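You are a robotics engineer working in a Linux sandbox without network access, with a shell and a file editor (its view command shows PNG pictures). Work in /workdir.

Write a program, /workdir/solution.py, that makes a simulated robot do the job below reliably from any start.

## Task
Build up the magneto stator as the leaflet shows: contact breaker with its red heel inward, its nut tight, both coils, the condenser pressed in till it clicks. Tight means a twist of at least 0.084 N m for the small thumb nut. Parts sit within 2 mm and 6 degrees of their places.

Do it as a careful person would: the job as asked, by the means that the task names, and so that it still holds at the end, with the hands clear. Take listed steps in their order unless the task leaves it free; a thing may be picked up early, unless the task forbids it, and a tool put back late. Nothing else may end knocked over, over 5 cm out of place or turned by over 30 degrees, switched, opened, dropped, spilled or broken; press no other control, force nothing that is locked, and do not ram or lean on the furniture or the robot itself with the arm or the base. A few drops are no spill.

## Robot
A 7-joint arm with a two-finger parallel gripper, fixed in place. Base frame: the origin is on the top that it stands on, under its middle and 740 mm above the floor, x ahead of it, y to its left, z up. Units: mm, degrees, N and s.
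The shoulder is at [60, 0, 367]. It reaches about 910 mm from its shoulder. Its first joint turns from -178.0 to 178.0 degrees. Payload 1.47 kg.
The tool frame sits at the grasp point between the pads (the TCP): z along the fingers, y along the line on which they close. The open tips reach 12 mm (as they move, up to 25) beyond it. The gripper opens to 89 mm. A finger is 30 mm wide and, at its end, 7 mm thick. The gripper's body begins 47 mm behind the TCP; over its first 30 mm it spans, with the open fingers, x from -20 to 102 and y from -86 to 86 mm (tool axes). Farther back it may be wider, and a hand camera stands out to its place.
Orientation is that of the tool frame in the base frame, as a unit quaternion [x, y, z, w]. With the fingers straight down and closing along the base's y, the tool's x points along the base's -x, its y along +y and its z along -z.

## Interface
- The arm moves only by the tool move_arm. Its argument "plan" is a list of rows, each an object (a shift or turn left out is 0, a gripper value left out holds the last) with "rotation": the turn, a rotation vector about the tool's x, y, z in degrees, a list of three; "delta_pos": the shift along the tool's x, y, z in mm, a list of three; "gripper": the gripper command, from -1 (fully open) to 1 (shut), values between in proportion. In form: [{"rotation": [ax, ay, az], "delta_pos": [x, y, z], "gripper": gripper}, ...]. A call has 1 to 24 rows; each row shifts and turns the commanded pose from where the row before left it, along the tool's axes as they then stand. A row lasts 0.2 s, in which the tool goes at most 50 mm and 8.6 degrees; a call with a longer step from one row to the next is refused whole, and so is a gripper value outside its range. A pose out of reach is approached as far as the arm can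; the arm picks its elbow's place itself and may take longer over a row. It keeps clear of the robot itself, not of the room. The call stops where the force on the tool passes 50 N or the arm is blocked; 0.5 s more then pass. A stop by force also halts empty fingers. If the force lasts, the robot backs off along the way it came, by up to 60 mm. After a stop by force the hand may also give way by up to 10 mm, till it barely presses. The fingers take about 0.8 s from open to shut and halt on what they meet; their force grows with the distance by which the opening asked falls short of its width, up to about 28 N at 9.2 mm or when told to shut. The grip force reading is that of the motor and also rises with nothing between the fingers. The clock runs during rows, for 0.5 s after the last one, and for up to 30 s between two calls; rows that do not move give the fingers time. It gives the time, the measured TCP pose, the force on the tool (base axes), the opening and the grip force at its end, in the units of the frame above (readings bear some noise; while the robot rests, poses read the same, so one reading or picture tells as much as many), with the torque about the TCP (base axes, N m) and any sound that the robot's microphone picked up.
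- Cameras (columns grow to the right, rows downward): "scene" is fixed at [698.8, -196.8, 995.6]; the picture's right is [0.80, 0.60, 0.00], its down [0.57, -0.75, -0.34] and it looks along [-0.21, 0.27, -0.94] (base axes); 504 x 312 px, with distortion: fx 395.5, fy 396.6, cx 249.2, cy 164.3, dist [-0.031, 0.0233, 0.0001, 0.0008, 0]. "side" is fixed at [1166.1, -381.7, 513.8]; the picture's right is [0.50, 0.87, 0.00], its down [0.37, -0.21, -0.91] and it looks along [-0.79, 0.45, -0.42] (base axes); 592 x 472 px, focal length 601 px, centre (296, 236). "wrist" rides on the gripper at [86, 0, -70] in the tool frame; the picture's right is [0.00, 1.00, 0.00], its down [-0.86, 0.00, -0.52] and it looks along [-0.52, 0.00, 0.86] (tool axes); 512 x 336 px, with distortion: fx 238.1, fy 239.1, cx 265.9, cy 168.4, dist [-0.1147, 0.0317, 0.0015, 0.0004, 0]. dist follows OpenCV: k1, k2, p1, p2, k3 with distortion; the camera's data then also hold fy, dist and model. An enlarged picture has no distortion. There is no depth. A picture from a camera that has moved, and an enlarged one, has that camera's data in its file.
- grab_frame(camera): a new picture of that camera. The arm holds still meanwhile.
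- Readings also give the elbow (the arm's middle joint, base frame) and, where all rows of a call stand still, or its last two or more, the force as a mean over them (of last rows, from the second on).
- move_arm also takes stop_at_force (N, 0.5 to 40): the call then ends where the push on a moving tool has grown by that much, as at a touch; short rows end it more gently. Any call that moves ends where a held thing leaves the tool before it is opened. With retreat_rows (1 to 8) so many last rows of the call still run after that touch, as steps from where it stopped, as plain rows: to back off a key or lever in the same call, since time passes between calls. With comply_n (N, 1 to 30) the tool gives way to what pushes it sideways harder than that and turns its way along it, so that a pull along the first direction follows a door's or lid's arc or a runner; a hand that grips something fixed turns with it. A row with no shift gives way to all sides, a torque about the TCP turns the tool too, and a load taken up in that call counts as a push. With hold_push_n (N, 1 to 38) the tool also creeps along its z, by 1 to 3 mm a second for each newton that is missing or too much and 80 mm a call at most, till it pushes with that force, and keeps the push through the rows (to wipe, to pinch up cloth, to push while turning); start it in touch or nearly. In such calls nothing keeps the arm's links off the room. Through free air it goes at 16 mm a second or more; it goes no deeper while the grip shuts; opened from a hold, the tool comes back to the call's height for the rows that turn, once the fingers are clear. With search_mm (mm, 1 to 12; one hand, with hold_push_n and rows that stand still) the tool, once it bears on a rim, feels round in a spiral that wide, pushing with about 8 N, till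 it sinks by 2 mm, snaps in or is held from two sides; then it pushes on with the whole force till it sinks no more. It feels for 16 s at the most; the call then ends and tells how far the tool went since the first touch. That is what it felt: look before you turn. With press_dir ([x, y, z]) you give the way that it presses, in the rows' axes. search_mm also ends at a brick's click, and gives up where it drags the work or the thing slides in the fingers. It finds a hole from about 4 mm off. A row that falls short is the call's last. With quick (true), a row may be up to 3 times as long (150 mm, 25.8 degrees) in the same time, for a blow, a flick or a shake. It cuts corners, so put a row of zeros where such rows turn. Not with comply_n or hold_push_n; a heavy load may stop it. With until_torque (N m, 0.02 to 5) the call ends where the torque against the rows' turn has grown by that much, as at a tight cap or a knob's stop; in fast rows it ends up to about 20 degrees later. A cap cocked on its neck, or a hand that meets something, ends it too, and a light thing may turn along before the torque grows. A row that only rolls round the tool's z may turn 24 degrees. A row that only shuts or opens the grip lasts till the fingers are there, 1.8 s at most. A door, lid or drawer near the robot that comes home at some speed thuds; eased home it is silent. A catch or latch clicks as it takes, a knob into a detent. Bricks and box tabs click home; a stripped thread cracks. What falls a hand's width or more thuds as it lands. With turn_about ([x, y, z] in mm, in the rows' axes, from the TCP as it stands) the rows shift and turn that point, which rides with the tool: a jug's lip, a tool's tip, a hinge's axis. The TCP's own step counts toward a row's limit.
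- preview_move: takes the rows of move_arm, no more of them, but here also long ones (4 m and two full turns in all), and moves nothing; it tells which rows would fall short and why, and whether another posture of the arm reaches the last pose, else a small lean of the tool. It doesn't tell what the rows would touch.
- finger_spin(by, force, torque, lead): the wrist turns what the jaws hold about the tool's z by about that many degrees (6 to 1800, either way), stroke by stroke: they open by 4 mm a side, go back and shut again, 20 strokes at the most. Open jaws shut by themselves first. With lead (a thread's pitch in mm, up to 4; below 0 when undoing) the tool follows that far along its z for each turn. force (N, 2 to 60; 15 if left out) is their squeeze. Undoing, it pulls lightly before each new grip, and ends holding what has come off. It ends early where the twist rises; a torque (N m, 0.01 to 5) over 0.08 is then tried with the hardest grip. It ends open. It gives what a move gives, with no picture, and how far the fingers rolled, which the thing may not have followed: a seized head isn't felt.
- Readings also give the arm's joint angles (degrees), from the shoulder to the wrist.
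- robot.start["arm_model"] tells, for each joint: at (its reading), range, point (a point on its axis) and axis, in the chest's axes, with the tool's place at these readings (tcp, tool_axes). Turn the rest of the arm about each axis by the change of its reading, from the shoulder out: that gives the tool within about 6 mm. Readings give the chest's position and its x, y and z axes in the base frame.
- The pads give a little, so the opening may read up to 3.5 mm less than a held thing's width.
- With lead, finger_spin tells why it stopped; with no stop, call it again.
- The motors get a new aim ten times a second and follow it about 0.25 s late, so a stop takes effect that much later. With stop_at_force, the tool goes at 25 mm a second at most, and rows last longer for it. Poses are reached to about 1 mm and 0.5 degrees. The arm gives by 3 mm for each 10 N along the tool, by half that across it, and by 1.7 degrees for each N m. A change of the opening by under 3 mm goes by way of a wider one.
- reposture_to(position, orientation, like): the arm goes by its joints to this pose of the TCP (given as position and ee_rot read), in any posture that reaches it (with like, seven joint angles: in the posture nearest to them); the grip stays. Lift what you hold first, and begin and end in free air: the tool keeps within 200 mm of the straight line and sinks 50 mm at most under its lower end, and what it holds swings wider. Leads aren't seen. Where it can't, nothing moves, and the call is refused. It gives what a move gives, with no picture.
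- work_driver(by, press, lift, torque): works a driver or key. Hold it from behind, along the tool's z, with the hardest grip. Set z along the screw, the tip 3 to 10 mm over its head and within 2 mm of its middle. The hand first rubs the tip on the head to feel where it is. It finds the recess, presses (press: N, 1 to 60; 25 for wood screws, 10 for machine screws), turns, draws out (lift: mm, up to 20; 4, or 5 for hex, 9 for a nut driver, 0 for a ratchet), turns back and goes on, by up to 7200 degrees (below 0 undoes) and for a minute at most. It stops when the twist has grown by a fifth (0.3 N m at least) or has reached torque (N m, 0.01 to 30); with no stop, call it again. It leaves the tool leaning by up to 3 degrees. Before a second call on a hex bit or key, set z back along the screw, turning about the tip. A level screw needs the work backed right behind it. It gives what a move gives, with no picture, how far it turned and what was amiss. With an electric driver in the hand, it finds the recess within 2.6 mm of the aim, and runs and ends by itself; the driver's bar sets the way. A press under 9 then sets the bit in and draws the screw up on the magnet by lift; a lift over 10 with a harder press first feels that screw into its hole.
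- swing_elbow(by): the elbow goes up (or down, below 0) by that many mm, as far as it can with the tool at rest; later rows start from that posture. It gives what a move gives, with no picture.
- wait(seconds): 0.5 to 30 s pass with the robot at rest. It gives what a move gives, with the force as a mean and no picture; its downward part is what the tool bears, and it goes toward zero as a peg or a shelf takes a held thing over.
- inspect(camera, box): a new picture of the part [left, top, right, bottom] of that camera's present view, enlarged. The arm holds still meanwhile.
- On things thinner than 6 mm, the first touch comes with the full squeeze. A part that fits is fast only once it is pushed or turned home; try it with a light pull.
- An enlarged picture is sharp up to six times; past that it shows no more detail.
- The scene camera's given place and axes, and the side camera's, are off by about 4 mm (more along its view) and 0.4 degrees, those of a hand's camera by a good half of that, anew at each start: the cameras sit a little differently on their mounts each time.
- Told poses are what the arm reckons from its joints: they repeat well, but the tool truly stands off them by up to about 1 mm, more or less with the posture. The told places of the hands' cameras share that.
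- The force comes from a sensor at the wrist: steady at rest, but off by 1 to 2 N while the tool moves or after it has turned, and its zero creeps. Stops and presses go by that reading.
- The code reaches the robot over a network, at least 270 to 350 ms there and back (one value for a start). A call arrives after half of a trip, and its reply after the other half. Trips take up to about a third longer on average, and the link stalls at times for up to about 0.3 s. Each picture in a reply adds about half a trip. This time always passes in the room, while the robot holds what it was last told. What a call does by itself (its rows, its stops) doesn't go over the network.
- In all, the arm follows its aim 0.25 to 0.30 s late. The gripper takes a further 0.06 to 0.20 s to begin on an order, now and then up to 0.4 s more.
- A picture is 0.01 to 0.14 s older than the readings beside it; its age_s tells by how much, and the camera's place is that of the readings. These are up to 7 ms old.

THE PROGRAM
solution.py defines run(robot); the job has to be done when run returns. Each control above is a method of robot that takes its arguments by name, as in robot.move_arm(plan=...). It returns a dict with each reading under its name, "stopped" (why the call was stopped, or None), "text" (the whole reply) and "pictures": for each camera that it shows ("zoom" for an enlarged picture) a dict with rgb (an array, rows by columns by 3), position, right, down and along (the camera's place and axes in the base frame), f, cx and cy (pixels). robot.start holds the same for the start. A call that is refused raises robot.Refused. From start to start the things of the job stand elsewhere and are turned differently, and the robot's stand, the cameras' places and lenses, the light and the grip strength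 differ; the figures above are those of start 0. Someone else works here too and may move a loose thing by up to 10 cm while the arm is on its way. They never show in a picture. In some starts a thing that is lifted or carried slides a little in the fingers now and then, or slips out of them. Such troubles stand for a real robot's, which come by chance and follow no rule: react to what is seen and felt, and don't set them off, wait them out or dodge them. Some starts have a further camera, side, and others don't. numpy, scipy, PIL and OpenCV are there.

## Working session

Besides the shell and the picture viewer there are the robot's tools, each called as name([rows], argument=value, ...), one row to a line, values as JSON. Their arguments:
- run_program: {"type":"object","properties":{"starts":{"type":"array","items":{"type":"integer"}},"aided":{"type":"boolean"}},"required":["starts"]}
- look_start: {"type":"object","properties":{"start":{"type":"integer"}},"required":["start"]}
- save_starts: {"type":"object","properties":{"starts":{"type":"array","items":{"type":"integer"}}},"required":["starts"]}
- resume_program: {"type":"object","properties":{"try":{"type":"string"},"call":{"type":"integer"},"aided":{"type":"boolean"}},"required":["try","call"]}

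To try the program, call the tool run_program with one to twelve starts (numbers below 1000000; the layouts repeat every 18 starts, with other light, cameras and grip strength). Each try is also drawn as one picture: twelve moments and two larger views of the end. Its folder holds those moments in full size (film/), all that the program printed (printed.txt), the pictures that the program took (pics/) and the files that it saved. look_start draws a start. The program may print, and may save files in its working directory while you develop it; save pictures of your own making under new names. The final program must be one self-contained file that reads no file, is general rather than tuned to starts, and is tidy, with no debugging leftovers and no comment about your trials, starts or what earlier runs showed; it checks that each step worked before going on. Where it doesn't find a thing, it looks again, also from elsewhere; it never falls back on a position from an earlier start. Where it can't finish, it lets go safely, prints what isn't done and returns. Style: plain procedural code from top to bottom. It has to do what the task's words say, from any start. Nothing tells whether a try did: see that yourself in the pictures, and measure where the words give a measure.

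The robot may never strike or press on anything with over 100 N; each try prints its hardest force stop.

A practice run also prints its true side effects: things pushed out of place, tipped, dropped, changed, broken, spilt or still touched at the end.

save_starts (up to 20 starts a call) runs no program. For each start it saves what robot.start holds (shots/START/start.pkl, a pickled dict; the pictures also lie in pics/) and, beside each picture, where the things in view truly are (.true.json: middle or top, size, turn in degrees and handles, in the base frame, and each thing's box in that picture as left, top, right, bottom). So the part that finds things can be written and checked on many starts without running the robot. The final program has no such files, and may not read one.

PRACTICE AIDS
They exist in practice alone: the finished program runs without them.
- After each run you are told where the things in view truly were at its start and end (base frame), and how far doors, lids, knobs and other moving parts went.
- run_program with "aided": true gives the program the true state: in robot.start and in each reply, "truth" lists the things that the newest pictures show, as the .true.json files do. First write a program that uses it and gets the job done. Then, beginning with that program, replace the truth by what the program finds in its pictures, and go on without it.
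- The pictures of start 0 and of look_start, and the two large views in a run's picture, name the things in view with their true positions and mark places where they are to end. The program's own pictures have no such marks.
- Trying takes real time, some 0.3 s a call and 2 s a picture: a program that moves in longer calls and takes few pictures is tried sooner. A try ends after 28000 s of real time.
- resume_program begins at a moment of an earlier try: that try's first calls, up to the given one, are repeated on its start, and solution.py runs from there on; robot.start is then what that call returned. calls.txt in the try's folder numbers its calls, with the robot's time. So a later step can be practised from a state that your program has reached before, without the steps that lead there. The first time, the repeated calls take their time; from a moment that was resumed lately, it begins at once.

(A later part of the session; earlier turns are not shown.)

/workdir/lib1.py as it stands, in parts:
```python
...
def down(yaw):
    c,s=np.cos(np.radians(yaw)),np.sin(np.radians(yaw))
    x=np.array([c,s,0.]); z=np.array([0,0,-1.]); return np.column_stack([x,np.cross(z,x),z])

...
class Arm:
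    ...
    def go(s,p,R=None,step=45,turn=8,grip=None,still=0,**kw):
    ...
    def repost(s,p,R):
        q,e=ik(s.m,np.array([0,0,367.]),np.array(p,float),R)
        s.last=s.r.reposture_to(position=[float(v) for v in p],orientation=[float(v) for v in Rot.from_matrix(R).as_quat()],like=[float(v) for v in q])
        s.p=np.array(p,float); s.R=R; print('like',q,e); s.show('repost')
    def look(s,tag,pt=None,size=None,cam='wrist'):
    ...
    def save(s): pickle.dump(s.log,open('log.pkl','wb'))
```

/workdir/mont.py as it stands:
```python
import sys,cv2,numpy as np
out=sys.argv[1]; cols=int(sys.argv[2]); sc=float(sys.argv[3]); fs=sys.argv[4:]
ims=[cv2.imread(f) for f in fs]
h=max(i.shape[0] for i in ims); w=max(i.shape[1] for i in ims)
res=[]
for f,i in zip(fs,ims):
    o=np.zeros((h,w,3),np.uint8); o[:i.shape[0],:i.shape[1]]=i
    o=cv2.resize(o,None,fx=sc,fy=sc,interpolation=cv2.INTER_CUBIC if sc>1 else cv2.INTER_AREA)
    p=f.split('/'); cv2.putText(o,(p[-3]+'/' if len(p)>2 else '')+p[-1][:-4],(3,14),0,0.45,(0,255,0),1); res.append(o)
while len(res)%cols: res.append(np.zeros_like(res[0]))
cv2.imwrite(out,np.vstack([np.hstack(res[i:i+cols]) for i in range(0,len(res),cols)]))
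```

View /workdir/my/a.png

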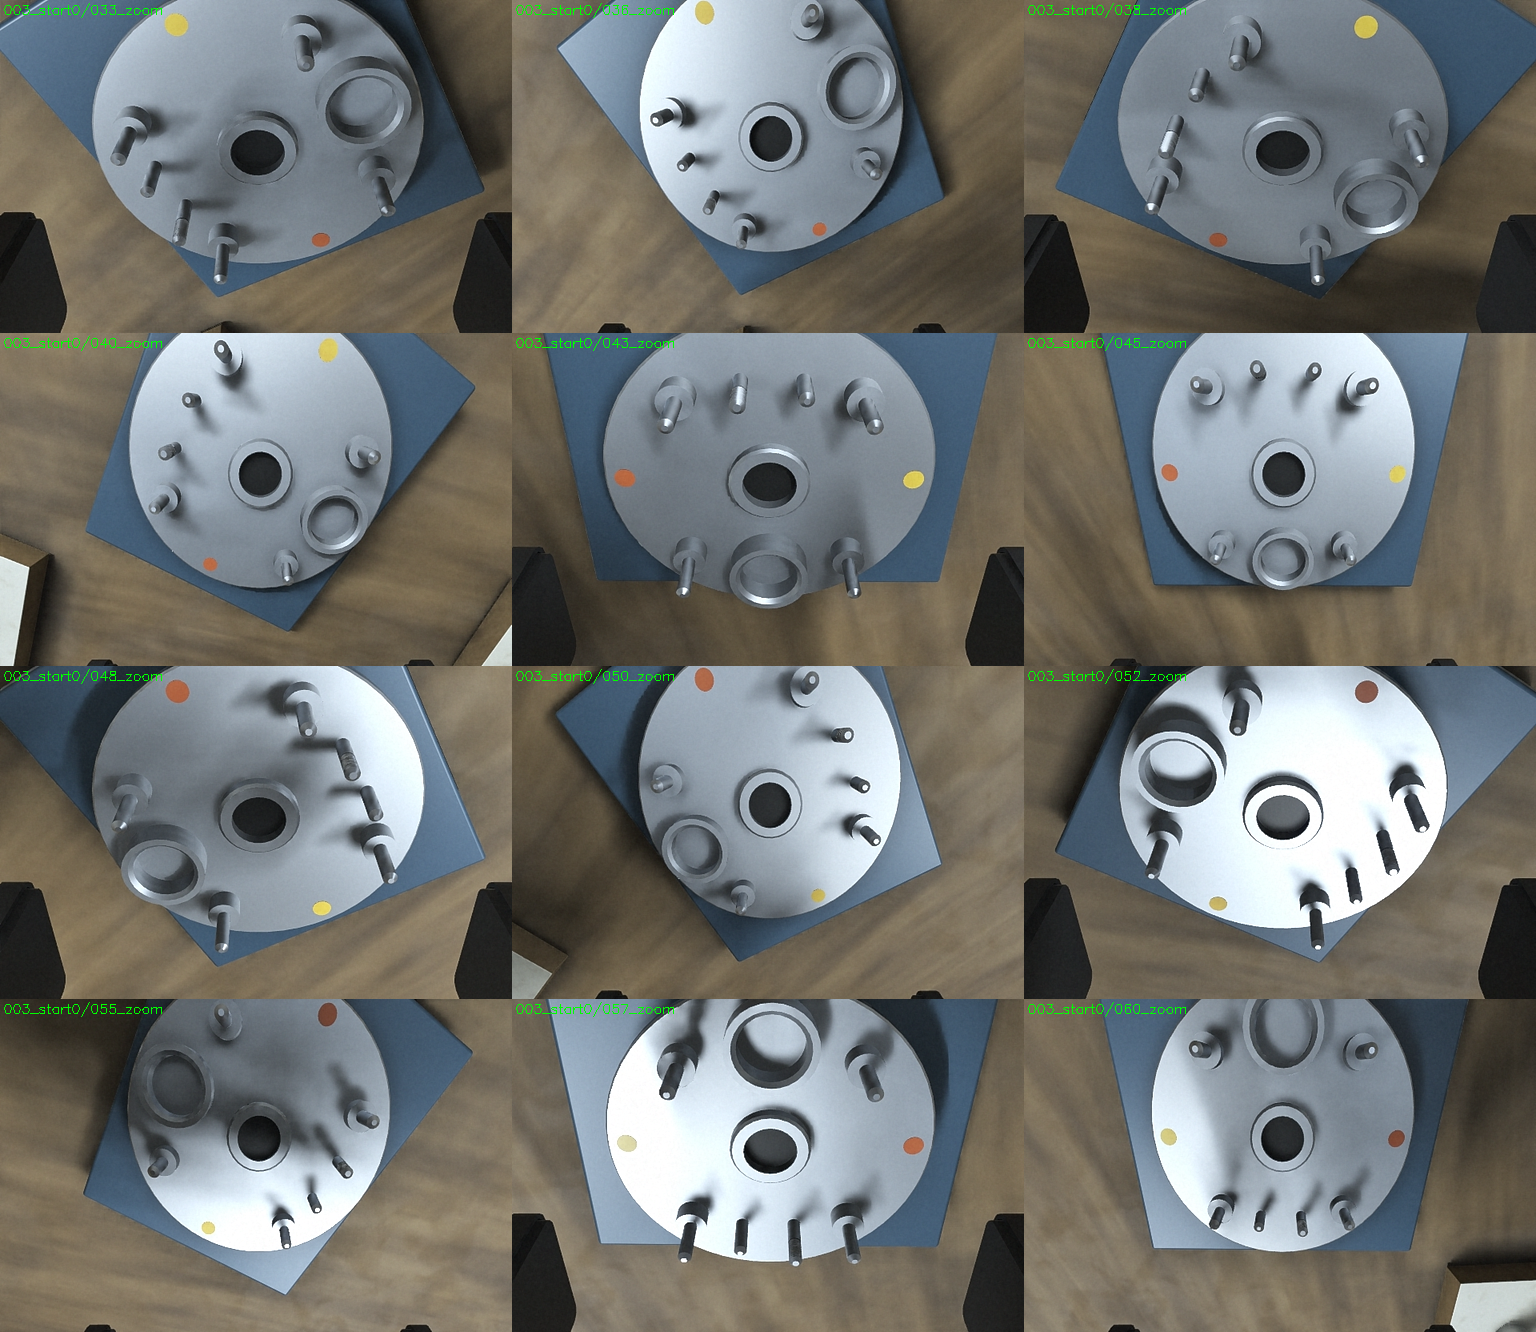

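View /workdir/my/b.png

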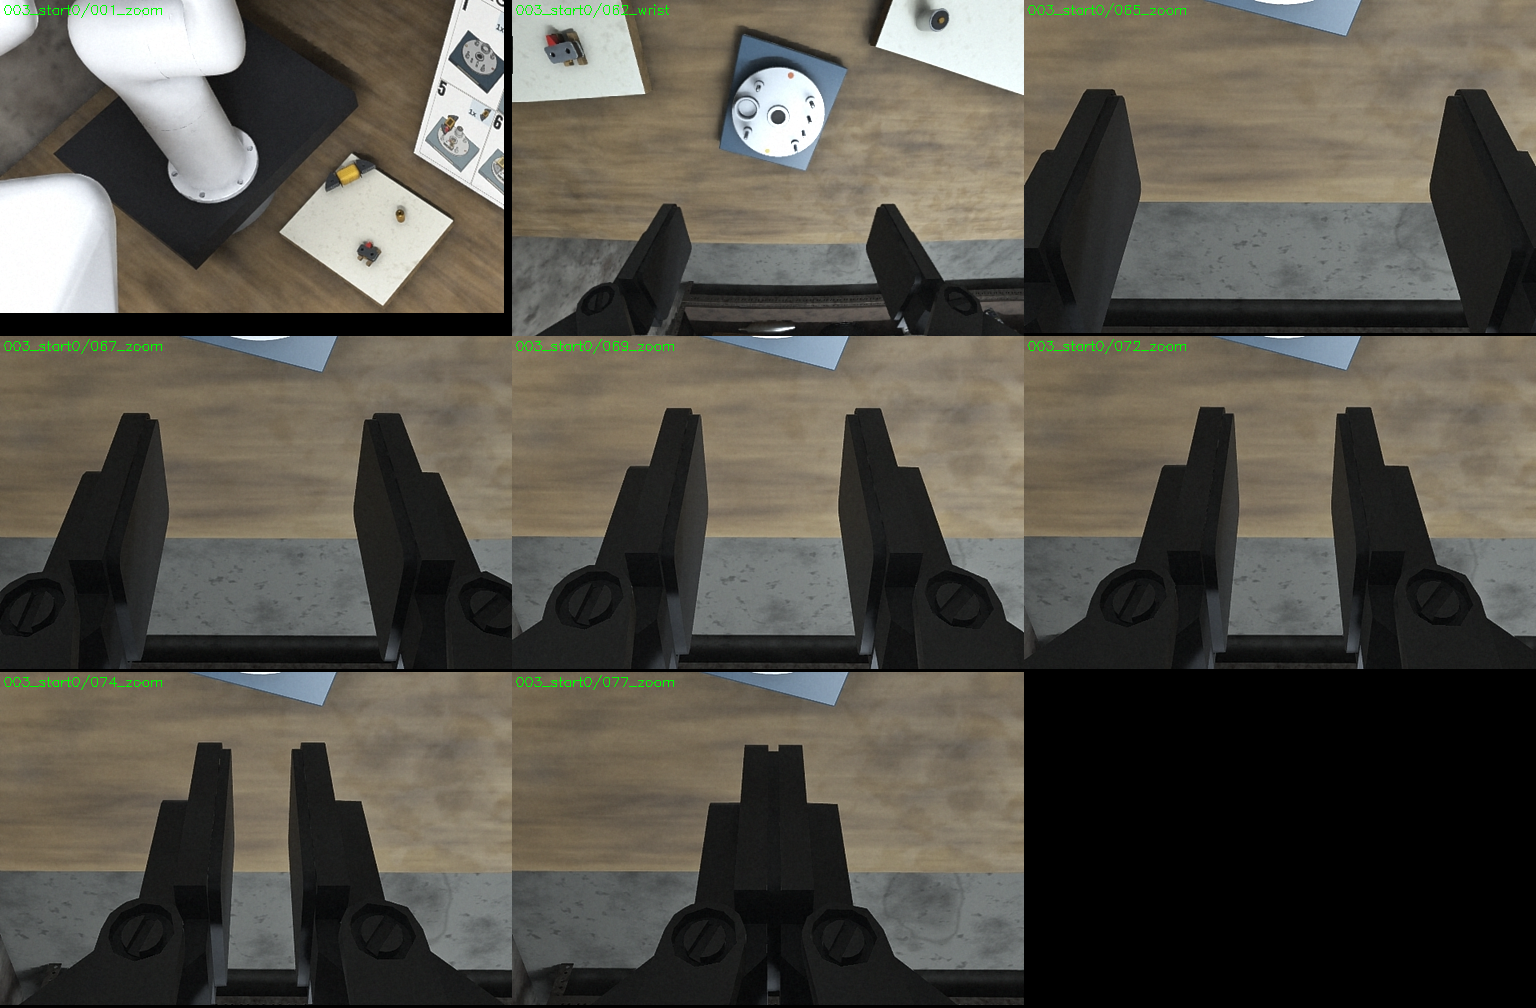

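```bash
cd /workdir; cat > fit0.py <<'EOF'
import pickle,numpy as np,cv2
from scipy.spatial.transform import Rotation as Rot
from scipy.optimize import least_squares
np.set_printoptions(precision=2,suppress=True,linewidth=150)
L=pickle.load(open('runs/003_start0/log.pkl','rb'))
print(L[0]['keys'], {k:v for k,v in L[0]['pic'].items() if k!='rgb'})
V=[l for l in L if l['tag']=='plate']
def cam(p,h):
    R=np.column_stack([p['right'],p['down'],p['along']]); R=Rot.from_matrix(R).as_matrix()
    return p['position']+R@h[:3], R@Rot.from_rotvec(np.radians(h[3:6])).as_matrix()
def proj(p,h,X):
    c,R=cam(p,h); t=(X-c)@R
    return t[...,:2]/t[...,2:]*p['f']+[p['cx'],p['cy']]
obs=[]
for i,l in enumerate(V):
    p=l['pic']; im=p['rgb'].astype(float)
    for k,s in enumerate((-1,1)):
        X=np.array([507,-23,30])+s*44*np.array([np.cos(np.radians(74)),np.sin(np.radians(74)),0])
        u=proj(p,np.zeros(6),X)
        m=(im[...,0]-im[...,2]>30).astype(np.uint8)
        n,lab,st,ce=cv2.connectedComponentsWithStats(m)
        d=np.linalg.norm(ce-u,axis=1)+1e3*(st[:,4]<50)+1e3*(st[:,4]>1000); j=d.argmin()
        print(i,k,u,ce[j],st[j,4]); obs.append((i,k,ce[j]))
def f(v):
    return np.concatenate([proj(V[i]['pic'],v[:6],v[6+3*k:9+3*k])-u for i,k,u in obs]+[v[:3]/5,v[3:6]])
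s=least_squares(f,np.r_[np.zeros(6),495,-65,30,519,19,30])
print(s.x,s.fun.std(), np.linalg.norm(s.x[6:9]-s.x[9:12]),(s.x[6:9]+s.x[9:12])/2); print(s.fun.reshape(-1,2).T)
EOF
python3 fit0.py
```

```text
{'stopped': None, 'text': '2.16 times; it has an f, cx and cy of its own', '2.16 times; it has an f, cx and cy of its own': ''} {'position': array([445.7, -82.4, 159.4]), 'right': array([-0.7 ,  0.72, -0.  ]), 'down': array([0.61, 0.59, 0.52]), 'along': array([ 0.37,  0.36, -0.85]), 'f': 514.6, 'cx': 258.2, 'cy': 134.5, 'age_s': 0.028}
0 0 [175.15  32.6 ] [175.9   24.29] 428
0 1 [323.44 247.71] [320.35 239.6 ] 205
1 0 [190.93  20.36] [192.    12.03] 362
1 1 [309.16 236.79] [307.1  228.89] 153
2 0 [344.46  37.  ] [341.55  26.42] 450
2 1 [196.28 250.95] [193.56 239.55] 204
3 0 [329.01  27.69] [327.84  16.6 ] 368
3 1 [211.24 241.5 ] [209.74 230.85] 155
4 0 [402.74 158.25] [401.19 146.23] 310
4 1 [111.37 158.8 ] [112.36 144.65] 307
5 0 [373.42 152.26] [372.97 140.59] 230
5 1 [144.06 152.87] [145.14 139.15] 225
6 0 [320.88 254.55] [321.33 241.77] 217
6 1 [172.4   40.42] [177.01  25.08] 438
7 0 [304.89 240.75] [305.65 229.14] 148
7 1 [187.85  28.82] [191.86  13.12] 356
8 0 [189.91 249.12] [193.62 237.29] 190
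8 1 [336.84  36.58] [342.12  25.34] 349
9 0 [205.17 239.48] [207.86 228.49] 149
9 1 [322.62  26.56] [327.19  15.02] 317
10 0 [109.1  153.39] [114.49 144.1 ] 228
10 1 [399.81 153.5 ] [401.15 146.39] 286
11 0 [140.04 146.92] [144.2 137.4] 203
11 1 [370.78 146.77] [371.97 139.41] 195
[  0.39   3.12   1.77  -0.12  -0.25  -0.27 495.93 -63.98  30.12 520.07  18.55  30.11] 0.42376869328539735 85.99364616078375 [508.   -22.71  30.11]
[[ 0.73  0.86  0.36  0.78  0.03  0.42 -0.52 -0.14 -0.48 -0.65 -0.33 -0.91  0.57  0.07  0.53 -0.09  0.04 -0.32  0.41  0.21 -0.54 -0.55 -0.27  0.11
   0.08  0.35 -0.25]
 [-0.13 -0.24 -0.38  0.18  0.39 -0.06  0.15  0.24 -0.23 -0.78 -0.55 -0.43  0.38  0.12  0.16  0.07  0.25  0.82  0.45  0.35 -0.63 -0.23  0.2  -0.03
   0.62 -0.12 -0.27]]
```

```bash
cd /workdir; cat > fit1.py <<'EOF'
exec(open('fit0.py').read().replace('print(','(lambda *a:0)('))
from scipy.ndimage import map_coordinates,gaussian_filter
h=s.x[:6]; C=(s.x[6:9]+s.x[9:12])/2; d=s.x[9:12]-s.x[6:9]; yaw=np.arctan2(d[1],d[0]); print(np.degrees(yaw))
RP=Rot.from_rotvec([0,0,yaw]).as_matrix()
def W(X,t=np.zeros(6)): return ((np.array(X,float)-[0,0,30])@Rot.from_rotvec(np.radians(t[3:6])).as_matrix().T+t[:3])@RP.T+C
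def circ(c,r,z,n=90):
    a=np.arange(n)*2*np.pi/n; return np.c_[c[0]+r*np.cos(a),c[1]+r*np.sin(a),z+0*a]
def edges(p,X,t,w,chan):
    U=proj(p,h,W(X,t)); T=np.roll(U,-1,0)-np.roll(U,1,0); N=np.c_[T[:,1],-T[:,0]]; N/=np.linalg.norm(N,axis=1)[:,None]
    if ((U-U.mean(0))*N).sum()<0: N=-N
    ss=np.arange(-w,w+.01,.25); P=U[:,None]+N[:,None]*ss[:,None]
    g=map_coordinates(chan,[P[...,1],P[...,0]],order=3,cval=np.nan,prefilter=False)
    dg=-(g[:,2:]-g[:,:-2]); ok=~np.isnan(dg).any(1); dg=np.nan_to_num(dg); j=dg.argmax(1)
    return U+N*ss[1:-1][j][:,None],N,ok&(dg.max(1)>2)
T=[np.zeros(6) for _ in V]
par=np.array([50.,3.,7.5,34.])
def model(par): return [circ((0,0),par[0],30,180),circ((-43,0),par[1],30,24),circ((43,0),par[1],30,24),circ((0,0),par[2],par[3],40)]
for it,w in enumerate((8,5,3,3)):
    O=[]
    for i,l in enumerate(V):
        p=l['pic']; im=gaussian_filter(p['rgb'].astype(float),(.5,.5,0))
        ch=[im[...,0],(im[...,0]-im[...,2]),(im[...,0]-im[...,2]),-im[...,1]]
        O.append([edges(p,X,T[i],w,c) for X,c in zip(model(par),ch)])
    def f(v):
        r=[]; M=model(v[:4])
        for i,l in enumerate(V):
            t=v[4+6*i:10+6*i]
            for X,(U,N,ok) in zip(M,O[i]): r.append((((proj(l['pic'],h,W(X,t))-U)*N).sum(1))[ok])
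            r.append(t*[1,1,1,4,4,4])
        return np.concatenate(r)
    s2=least_squares(f,np.r_[par,np.concatenate(T)],loss='soft_l1',f_scale=.3,max_nfev=15)
    par=s2.x[:4]; T=list(s2.x[4:].reshape(-1,6)); print(par,np.median(abs(s2.fun)))
print(np.array(T))
pickle.dump((h,C,RP,T),open('my/fit1.pkl','wb'))
# views about the features
def crop(i,X,size=14):
    p=V[i]['pic']; u=proj(p,h,W(X,T[i])); return u
def rect(i,z,ext=56,k=8):
    g=np.arange(-ext,ext,1/k); X,Y=np.meshgrid(g,-g); U=proj(V[i]['pic'],h,W(np.stack([X,Y,z+0*X],-1),T[i])).astype(np.float32)
    return cv2.remap(V[i]['pic']['rgb'],U[...,0],U[...,1],cv2.INTER_CUBIC)
o=[]
for z in (30,34,36,38,40,46,48,50,52):
    acc=0
    for i in range(12):
        g=rect(i,z,k=5).astype(np.float32).mean(2); g=np.log(g+20); acc=acc+np.hypot(cv2.Sobel(g,5,1,0),cv2.Sobel(g,5,0,1)).clip(0,.6)
    im=(acc/12/.6*255).astype(np.uint8); cv2.putText(im,str(z),(5,25),0,1,255,2); o.append(im)
cv2.imwrite('my/a.png',np.vstack([np.hstack(o[i:i+3]) for i in (0,3,6)]))
EOF
python3 fit1.py
```

```text
73.70243932148072
[48.5   2.98  7.86 34.01] 0.1536212961631035
[48.5   2.99  7.86 34.05] 0.2100021362488385
[48.5   2.99  7.87 34.06] 0.22437443394218093
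[48.5   2.99  7.86 34.07] 0.23134766850657795
[[-0.34  0.01  0.51 -0.17  0.49 -0.13]
 [-0.   -0.27 -0.5  -0.11 -0.02 -0.05]
 [-0.51 -0.32  0.53 -0.26  0.04  0.  ]
 [-0.07  0.09 -0.27 -0.02 -0.3  -0.1 ]
 [-0.22 -0.42  0.63 -0.09 -0.31 -0.04]
 [-0.31  0.28 -0.38  0.29 -0.3  -0.07]
 [ 0.2   0.16 -0.11  0.2  -0.12 -0.08]
 [ 0.01  0.1  -0.35  0.53 -0.05 -0.1 ]
 [-0.01 -0.07 -0.47  0.26  0.29 -0.11]
 [ 0.05  0.21 -0.14  0.56  0.01 -0.11]
 [ 0.27 -0.09 -0.04  0.03  0.38 -0.16]
 [ 0.05 -0.04 -0.4  -0.    0.11 -0.02]]
```

View /workdir/my/a.png

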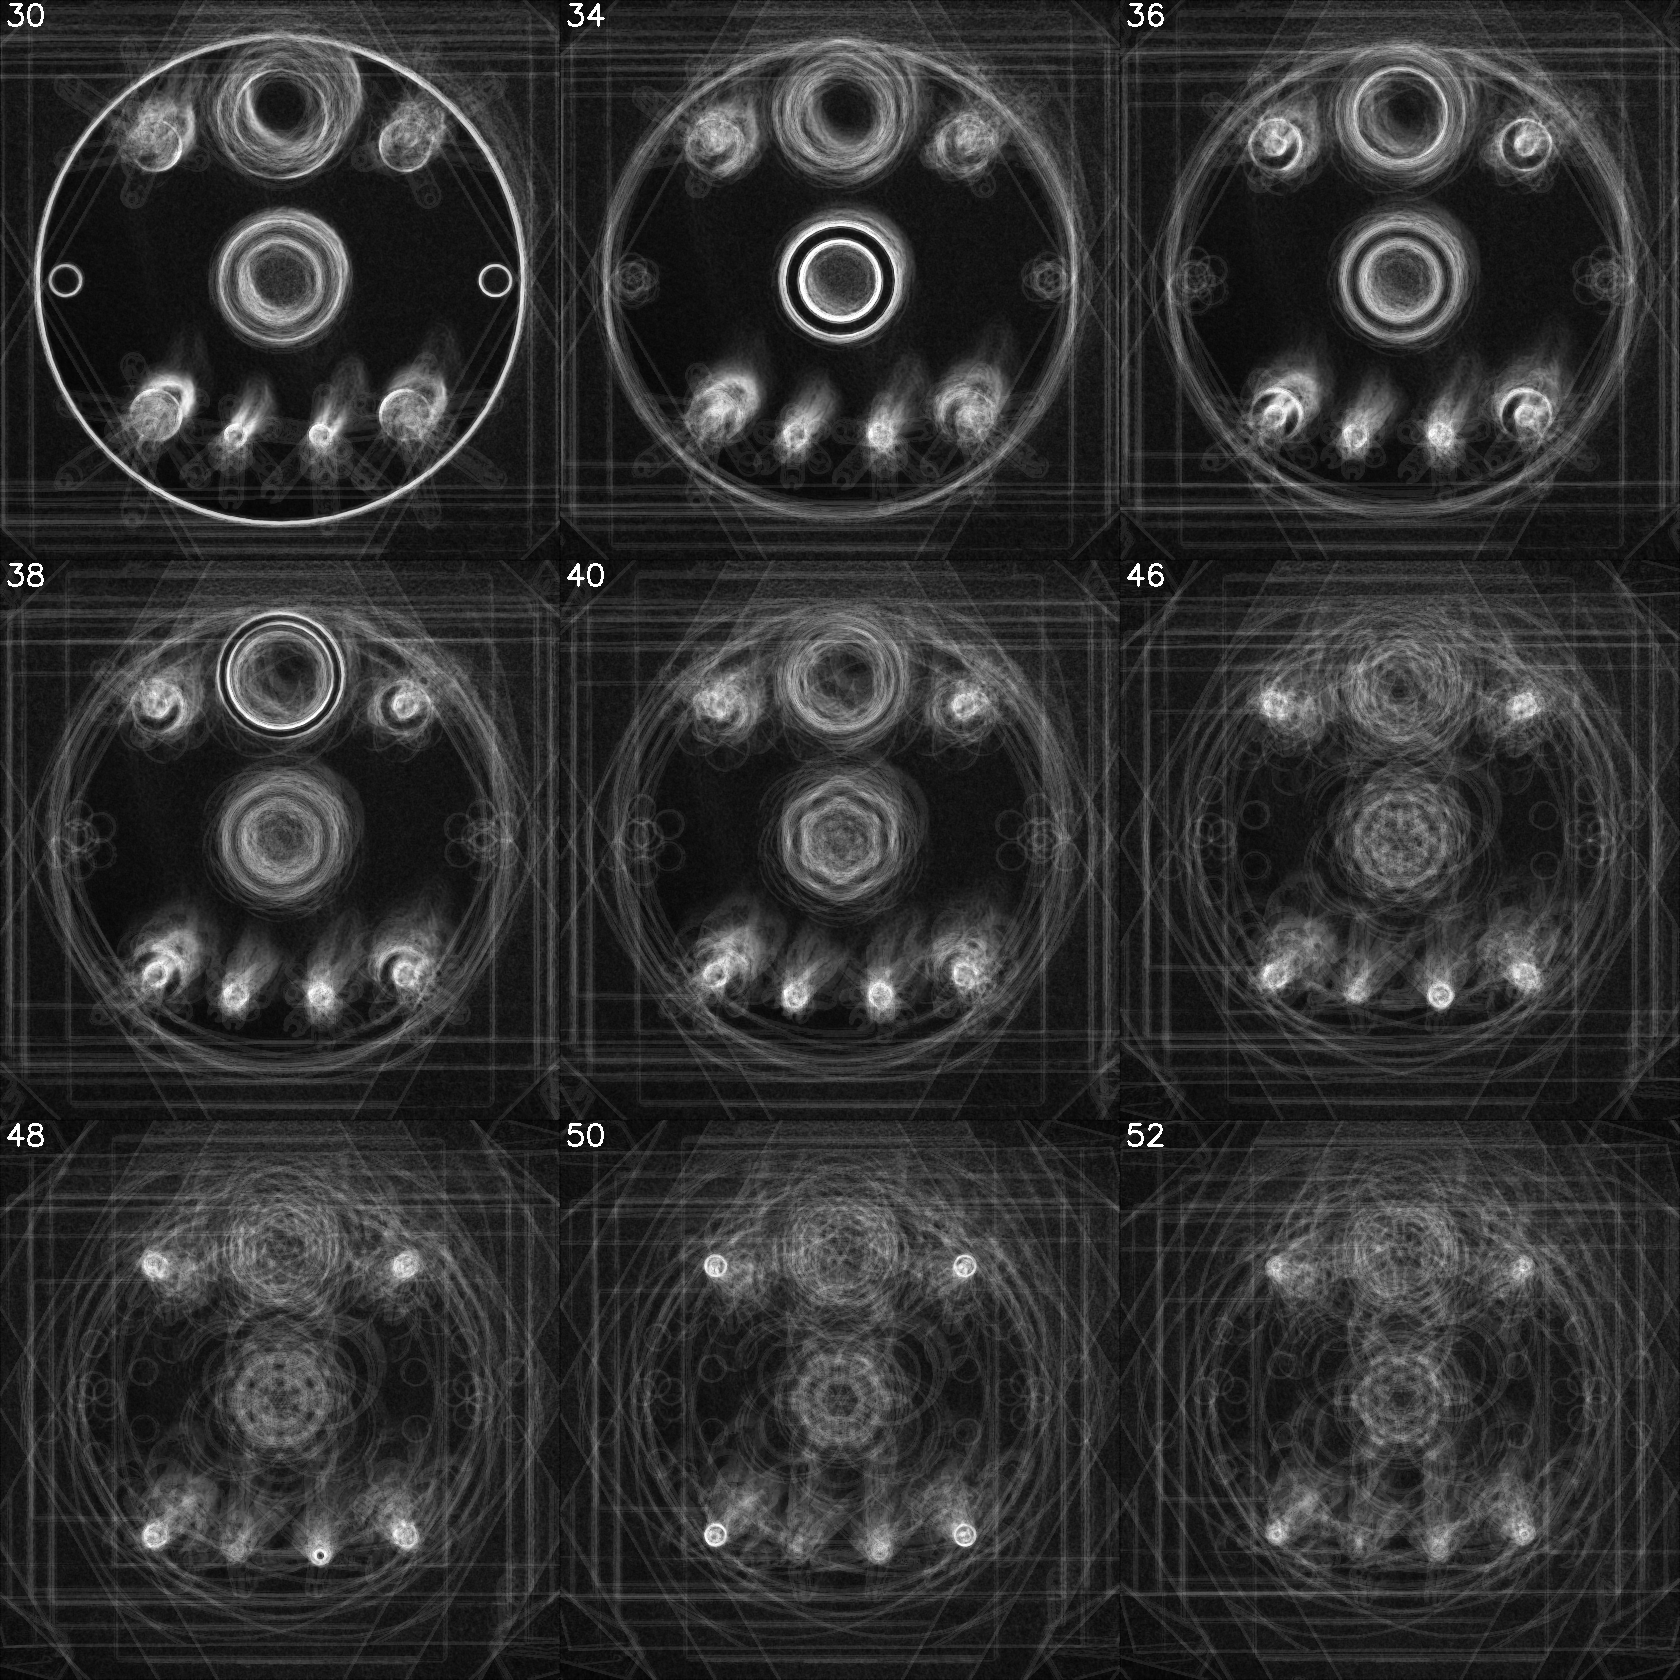

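```bash
cd /workdir; cat > fit2.py <<'EOF'
src=open('fit1.py').read()
exec(src[:src.index('T=[np.zeros(6)')])
h,C,RP,T=pickle.load(open('my/fit1.pkl','rb'))
from scipy.optimize import minimize
G=[gaussian_filter(np.log(l['pic']['rgb'].astype(float).mean(2)+20),.4) for l in V]
def sc(v,n=48):
    t=0
    for i,l in enumerate(V):
        a=proj(l['pic'],h,W(circ(v,v[2]-.12,v[3],n),T[i])); b=proj(l['pic'],h,W(circ(v,v[2]+.12,v[3],n),T[i]))
        t+=np.mean(np.abs(map_coordinates(G[i],a.T[::-1],order=1,mode='nearest')-map_coordinates(G[i],b.T[::-1],order=1,mode='nearest')).clip(0,.2))
    return -t
for nm,v in [('pin',(25,27,2,50)),('pin',(-25,27,2,50)),('pin',(25,-27,2,50)),('pin',(-25,-27,2,50)),('tip',(25,-27,.8,51.6)),('tip',(-25,-27,.8,51.6)),('tip',(-25,27,.8,52)),('collar',(25,-27,5,36)),('collar',(-25,27,5,36)),
   ('stud',(8,-31,2,46.5)),('studtip',(8,-31,.8,48)),('thread',(8,-31,2,40)),('bpin',(-9,-31,2,42)),('bpin',(-9,-31,2,41)),('bpintip',(-9,-31,.8,43)),('bpintip',(-9,-31,.8,42.3)),('bpin0',(-9,-31,2,30)),('stud0',(8,-31,2,30)),('sock',(0,33,12.5,38)),('sock',(0,33,10.5,38)),('sock',(0,33,9.3,36.5)),('sock0',(0,33,9.3,30)),('sock0',(0,33,9.3,32)),('boss',(0,0,10.8,34)),('boss',(0,0,12,33)),('boss',(0,0,8,34)),('rim',(0,0,48,30)),('rim',(0,0,49,29))]:
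    v=np.array(v,float); r=minimize(sc,v,method='Nelder-Mead',options=dict(initial_simplex=np.vstack([v,v+np.eye(4)*.25]),xatol=.01,fatol=1e-4)); print(nm,r.x,round(r.fun,2))
EOF
python3 fit2.py
cat lib1.py > solution.py; cat >> solution.py <<'EOF'
def run(robot):
    a=Arm(robot)
    T={t['name']:t for t in robot.start['truth']} if isinstance(robot.start['truth'],list) else robot.start['truth']
    print(T)
    a.repost([507,-23,220],down(60))
    for n,size,zt in (('condenser',36,75),('lighting coil',70,72),('contact breaker',36,68),('small thumb nut',32,70),('ignition coil',70,72)):
        c=np.array(T[n]['centre']); az=np.degrees(np.arctan2(c[1],c[0]-60))
        a.go([a.p[0],a.p[1],120])
        y0=np.degrees(np.arctan2(a.R[1,0],a.R[0,0]))
        ys=(-100,-50,0,50,100) if n!='ignition coil' else (-80,-40,0,30)
        a.go([c[0],c[1],120],down(az))
        for yaw in ys:
            a.go([c[0],c[1],zt+5],down(az+yaw)); a.look(n,c,size)
            if n!='ignition coil' or yaw==0:
                a.go(np.array([c[0],c[1],zt+5])-a.R[:,0]*(50 if n!='ignition coil' else 10)); a.look(n,c,size)
    a.go([a.p[0],a.p[1],120]); a.go([400,0,120],down(0))
    a.save()
EOF
```

```text
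73.70243932148072
pin [24.95 26.94  2.03 49.7 ] -1.65
pin [-25.05  26.92   2.02  49.76] -1.58
pin [ 24.91 -27.03   2.03  49.74] -1.54
pin [-24.99 -26.95   2.03  49.74] -1.87
tip [ 24.94 -26.99   0.83  51.03] -1.82
tip [-24.97 -27.     0.89  51.09] -1.92
tip [-25.01  26.97   0.77  51.05] -1.52
collar [ 24.95 -26.91   5.01  36.51] -1.06
collar [-24.94  26.97   5.01  36.54] -1.17
stud [  7.93 -31.01   2.05  46.95] -1.59
studtip [  7.99 -30.99   1.03  48.02] -1.95
thread [  7.95 -30.91   2.12  39.76] -1.45
bpin [ -9.02 -30.95   2.01  42.76] -1.93
bpin [ -9.   -31.     2.17  41.16] -1.47
bpintip [ -9.02 -30.91   0.85  44.08] -1.98
bpintip [ -9.32 -31.71   1.23  43.23] -1.56
bpin0 [ -9.01 -30.86   2.07  30.4 ] -1.55
stud0 [  7.97 -30.91   2.04  30.19] -1.5
sock [-0.02 32.93 12.45 38.11] -1.26
sock [-0.03 32.94 10.48 38.08] -1.76
sock [-0.06 32.93  9.16 36.74] -1.54
sock0 [ 0.   32.95  9.11 30.27] -0.88
sock0 [ 0.58 33.18  9.04 31.96] -0.62
boss [-0.01 -0.01 11.14 33.99] -1.81
boss [ 0.    0.03 12.   33.3 ] -1.63
boss [-0.06 -0.04  7.88 34.17] -2.39
rim [ 0.02  0.03 48.62 29.82] -1.78
rim [ 0.01  0.03 48.62 29.82] -1.78
```

run_program(starts=[0], aided=true)

```text
start 0: the program ran to its end; ended at 144 s after 103 calls; force stops 0; side effects: none; picture: runs/004_start0/film.png
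truly, at the start (base frame, mm): stator plate middle [507.0, -23.0, 26.0], turned 74.0 degrees; ignition coil middle [183.0, 130.0, 30.0], turned 158.0 degrees; lighting coil middle [748.0, 148.0, 30.0], turned 160.0 degrees; contact breaker middle [296.0, 50.0, 32.0], turned 9.0 degrees; small thumb nut middle [295.0, 123.0, 31.0], turned 1.0 degrees; condenser middle [646.0, 71.0, 34.0], turned 173.0 degrees; stator parts board middle [261.0, 82.0, 14.0], turned 2.0 degrees
truly, at the end (base frame, mm): stator plate middle [507.0, -23.0, 26.0], turned 74.0 degrees; ignition coil middle [183.0, 130.0, 30.0], turned 158.0 degrees; lighting coil middle [748.0, 148.0, 30.0], turned 160.0 degrees; contact breaker middle [296.0, 50.0, 32.0], turned 9.0 degrees; small thumb nut middle [295.0, 123.0, 31.0], turned 1.0 degrees; condenser middle [646.0, 71.0, 34.0], turned 173.0 degrees; stator parts board middle [261.0, 82.0, 14.0], turned 2.0 degrees; stator leaflet middle [435.0, 336.0, 133.0], turned 2.0 degrees; stator fittings board middle [719.0, 107.0, 10.0], turned -13.0 degrees
.01] op 88.7 0.0 None [7.2, -0.5, 26.0, 178.3, 16.7, 2.1, -10.4]
go t 115.2 cmd [295. 123.  75.] err [-0.3 -0.4  0.2] rot [0.2  0.3  0.54] F [-0.2, 0.3, 0.0] T [-0.07, 0.02, -0.01] op 88.7 0.1 None [1.5, 5.2, 21.4, 169.1, -14.4, 6.2, -39.9]
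go t 117.1 cmd [284.29  74.16  75.  ] err [-0.49 -0.56 -0.9 ] rot [0.12 0.39 0.7 ] F [-0.2, 0.2, -0.3] T [-0.06, 0.02, -0.01] op 88.7 0.0 None [-8.3, 2.1, 23.8, 174.7, -6.3, 3.3, -55.1]
go t 119.8 cmd [295. 123.  75.] err [-0.3  0.2  0.4] rot [-0.21  0.1   0.5 ] F [0.1, 0.1, -0.2] T [-0.02, 0.03, -0.01] op 88.7 0.0 None [-6.8, 5.8, 27.5, 168.7, -23.3, 6.5, -83.3]
go t 121.8 cmd [325.53  83.4   75.  ] err [-0.83 -0.8   0.  ] rot [-0.1   0.31  0.6 ] F [0.0, 0.1, -0.1] T [-0.03, 0.02, 0.0] op 88.7 0.1 None [-19.5, 7.8, 29.3, 166.1, -26.0, 7.9, -91.6]
go t 123.7 cmd [325.53  83.4  120.  ] err [-1.03 -0.8   0.4 ] rot [-0.36  0.31  0.6 ] F [0.1, 0.2, 0.0] T [-0.04, 0.05, -0.01] op 88.7 0.0 None [-23.9, -10.0, 47.0, 167.4, 22.1, 20.7, -125.3]
go t 127.7 cmd [183. 130. 120.] err [ 34.2 -11.    0.2] rot [  0.38   0.29 -19.17] F [0.0, 0.3, -0.2] T [-0.06, 0.05, -0.01] op 88.7 0.1 None [63.0, -30.2, -45.7, 181.0, -46.5, 29.2, -1.7]
go t 130.7 cmd [183. 130.  77.] err [ 34.6 -11.2   0. ] rot [  0.3   -0.21 -19.05] F [-0.1, 0.2, -0.1] T [-0.05, 0.03, -0.01] op 88.7 0.1 None [54.3, -3.6, -30.4, 180.8, -33.3, 2.7, 71.6]
go t 133.3 cmd [183. 130.  77.] err [ 35.  -10.9   0.2] rot [  0.57   0.03 -19.43] F [0.1, 0.0, -0.3] T [-0.03, 0.06, -0.02] op 88.7 0.1 None [60.2, -3.7, -37.4, 180.5, -35.4, 2.8, 32.3]
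go t 135.7 cmd [183. 130.  77.] err [ 34.4 -11.1   0. ] rot [  0.21   0.09 -19.17] F [0.0, 0.2, -0.7] T [-0.06, 0.05, -0.01] op 88.7 0.2 None [64.0, -3.6, -42.0, 180.1, -39.1, 3.4, -4.7]
go t 137.2 cmd [176.13 122.74  77.  ] err [ 37.17 -12.54   0.1 ] rot [  0.27   0.24 -19.17] F [0.1, 0.5, -0.3] T [-0.11, 0.05, -0.01] op 88.7 0.0 None [58.5, -4.3, -41.1, 180.9, -46.9, 3.4, -1.5]
go t 139.4 cmd [183. 130.  77.] err [ 34.4 -11.2  -0.3] rot [  0.13   0.39 -19.25] F [0.0, 0.1, -0.2] T [-0.03, 0.04, -0.01] op 88.7 0.0 None [67.1, -3.5, -45.7, 180.0, -40.2, 3.2, -34.1]
go t 141.0 cmd [183. 130. 120.] err [ 34.9 -11.1  -0.3] rot [  0.08   0.65 -19.09] F [-0.1, -0.1, -0.4] T [-0.01, 0.02, -0.02] op 88.7 0.0 None [64.2, -30.7, -48.1, 180.9, -48.5, 29.6, -30.8]
go t 143.9 cmd [400.   0. 120.] err [65.3 67.5 -1. ] rot [  0.69  -0.23 -19.34] F [-0.4, 0.1, -0.8] T [-0.04, 0.01, -0.02] op 88.7 0.0 None [65.3, 22.7, -52.8, 139.2, 36.8, 32.2, -36.9]
```

```bash
cd /workdir; P=runs/004_start0/pics; L=($(ls $P/*_zoom.png)); echo ${#L[@]}; python3 mont.py my/a.png 5 0.7 ${L[@]:0:30};  python3 mont.py my/b.png 5 0.7 ${L[@]:30:15}
cat > rect.py <<'EOF'
import pickle,numpy as np,cv2
def proj(p,X):
    t=(X-p['position'])@np.column_stack([p['right'],p['down'],p['along']]); x=t[...,:2]/t[...,2:]
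    if 'dist' in p:
        k1,k2,p1,p2,k3=p['dist']; r2=(x*x).sum(-1); a,b=x[...,0],x[...,1]; g=1+k1*r2+k2*r2*r2
        x=np.stack([a*g+2*p1*a*b+p2*(r2+2*a*a),b*g+p1*(r2+2*b*b)+2*p2*a*b],-1)
    return x*[p['f'],p.get('fy',p['f'])]+[p['cx'],p['cy']]
if __name__=='__main__':
  o=[]
  for i in (0,2,7,8,11,13,15,16,14):
    s=pickle.load(open(f'shots/{i}/start.pkl','rb')); p=s['pictures']['scene']
    X,Y=np.meshgrid(np.arange(-200,320.),-np.arange(-260,260.)); U=proj(p,np.stack([X,Y,0*X+100],-1)).astype(np.float32)
    im=cv2.remap(p['rgb'][...,::-1].copy(),U[...,0],U[...,1],1); im=(255*(im/255.)**.6).astype(np.uint8)
    for k in range(-200,320,50): cv2.line(im,(k+200,0),(k+200,520),(0,160,0) if k else (0,0,255),1)
    for k in range(-250,260,50): cv2.line(im,(0,260-k),(520,260-k),(0,160,0) if k else (0,0,255),1)
    cv2.putText(im,str(i),(5,25),0,1,(0,255,255),2); o.append(im)
  cv2.imwrite('my/c.png',np.vstack([np.hstack(o[i:i+3]) for i in (0,3,6)]))
EOF
python3 rect.py
```

```text
45
```

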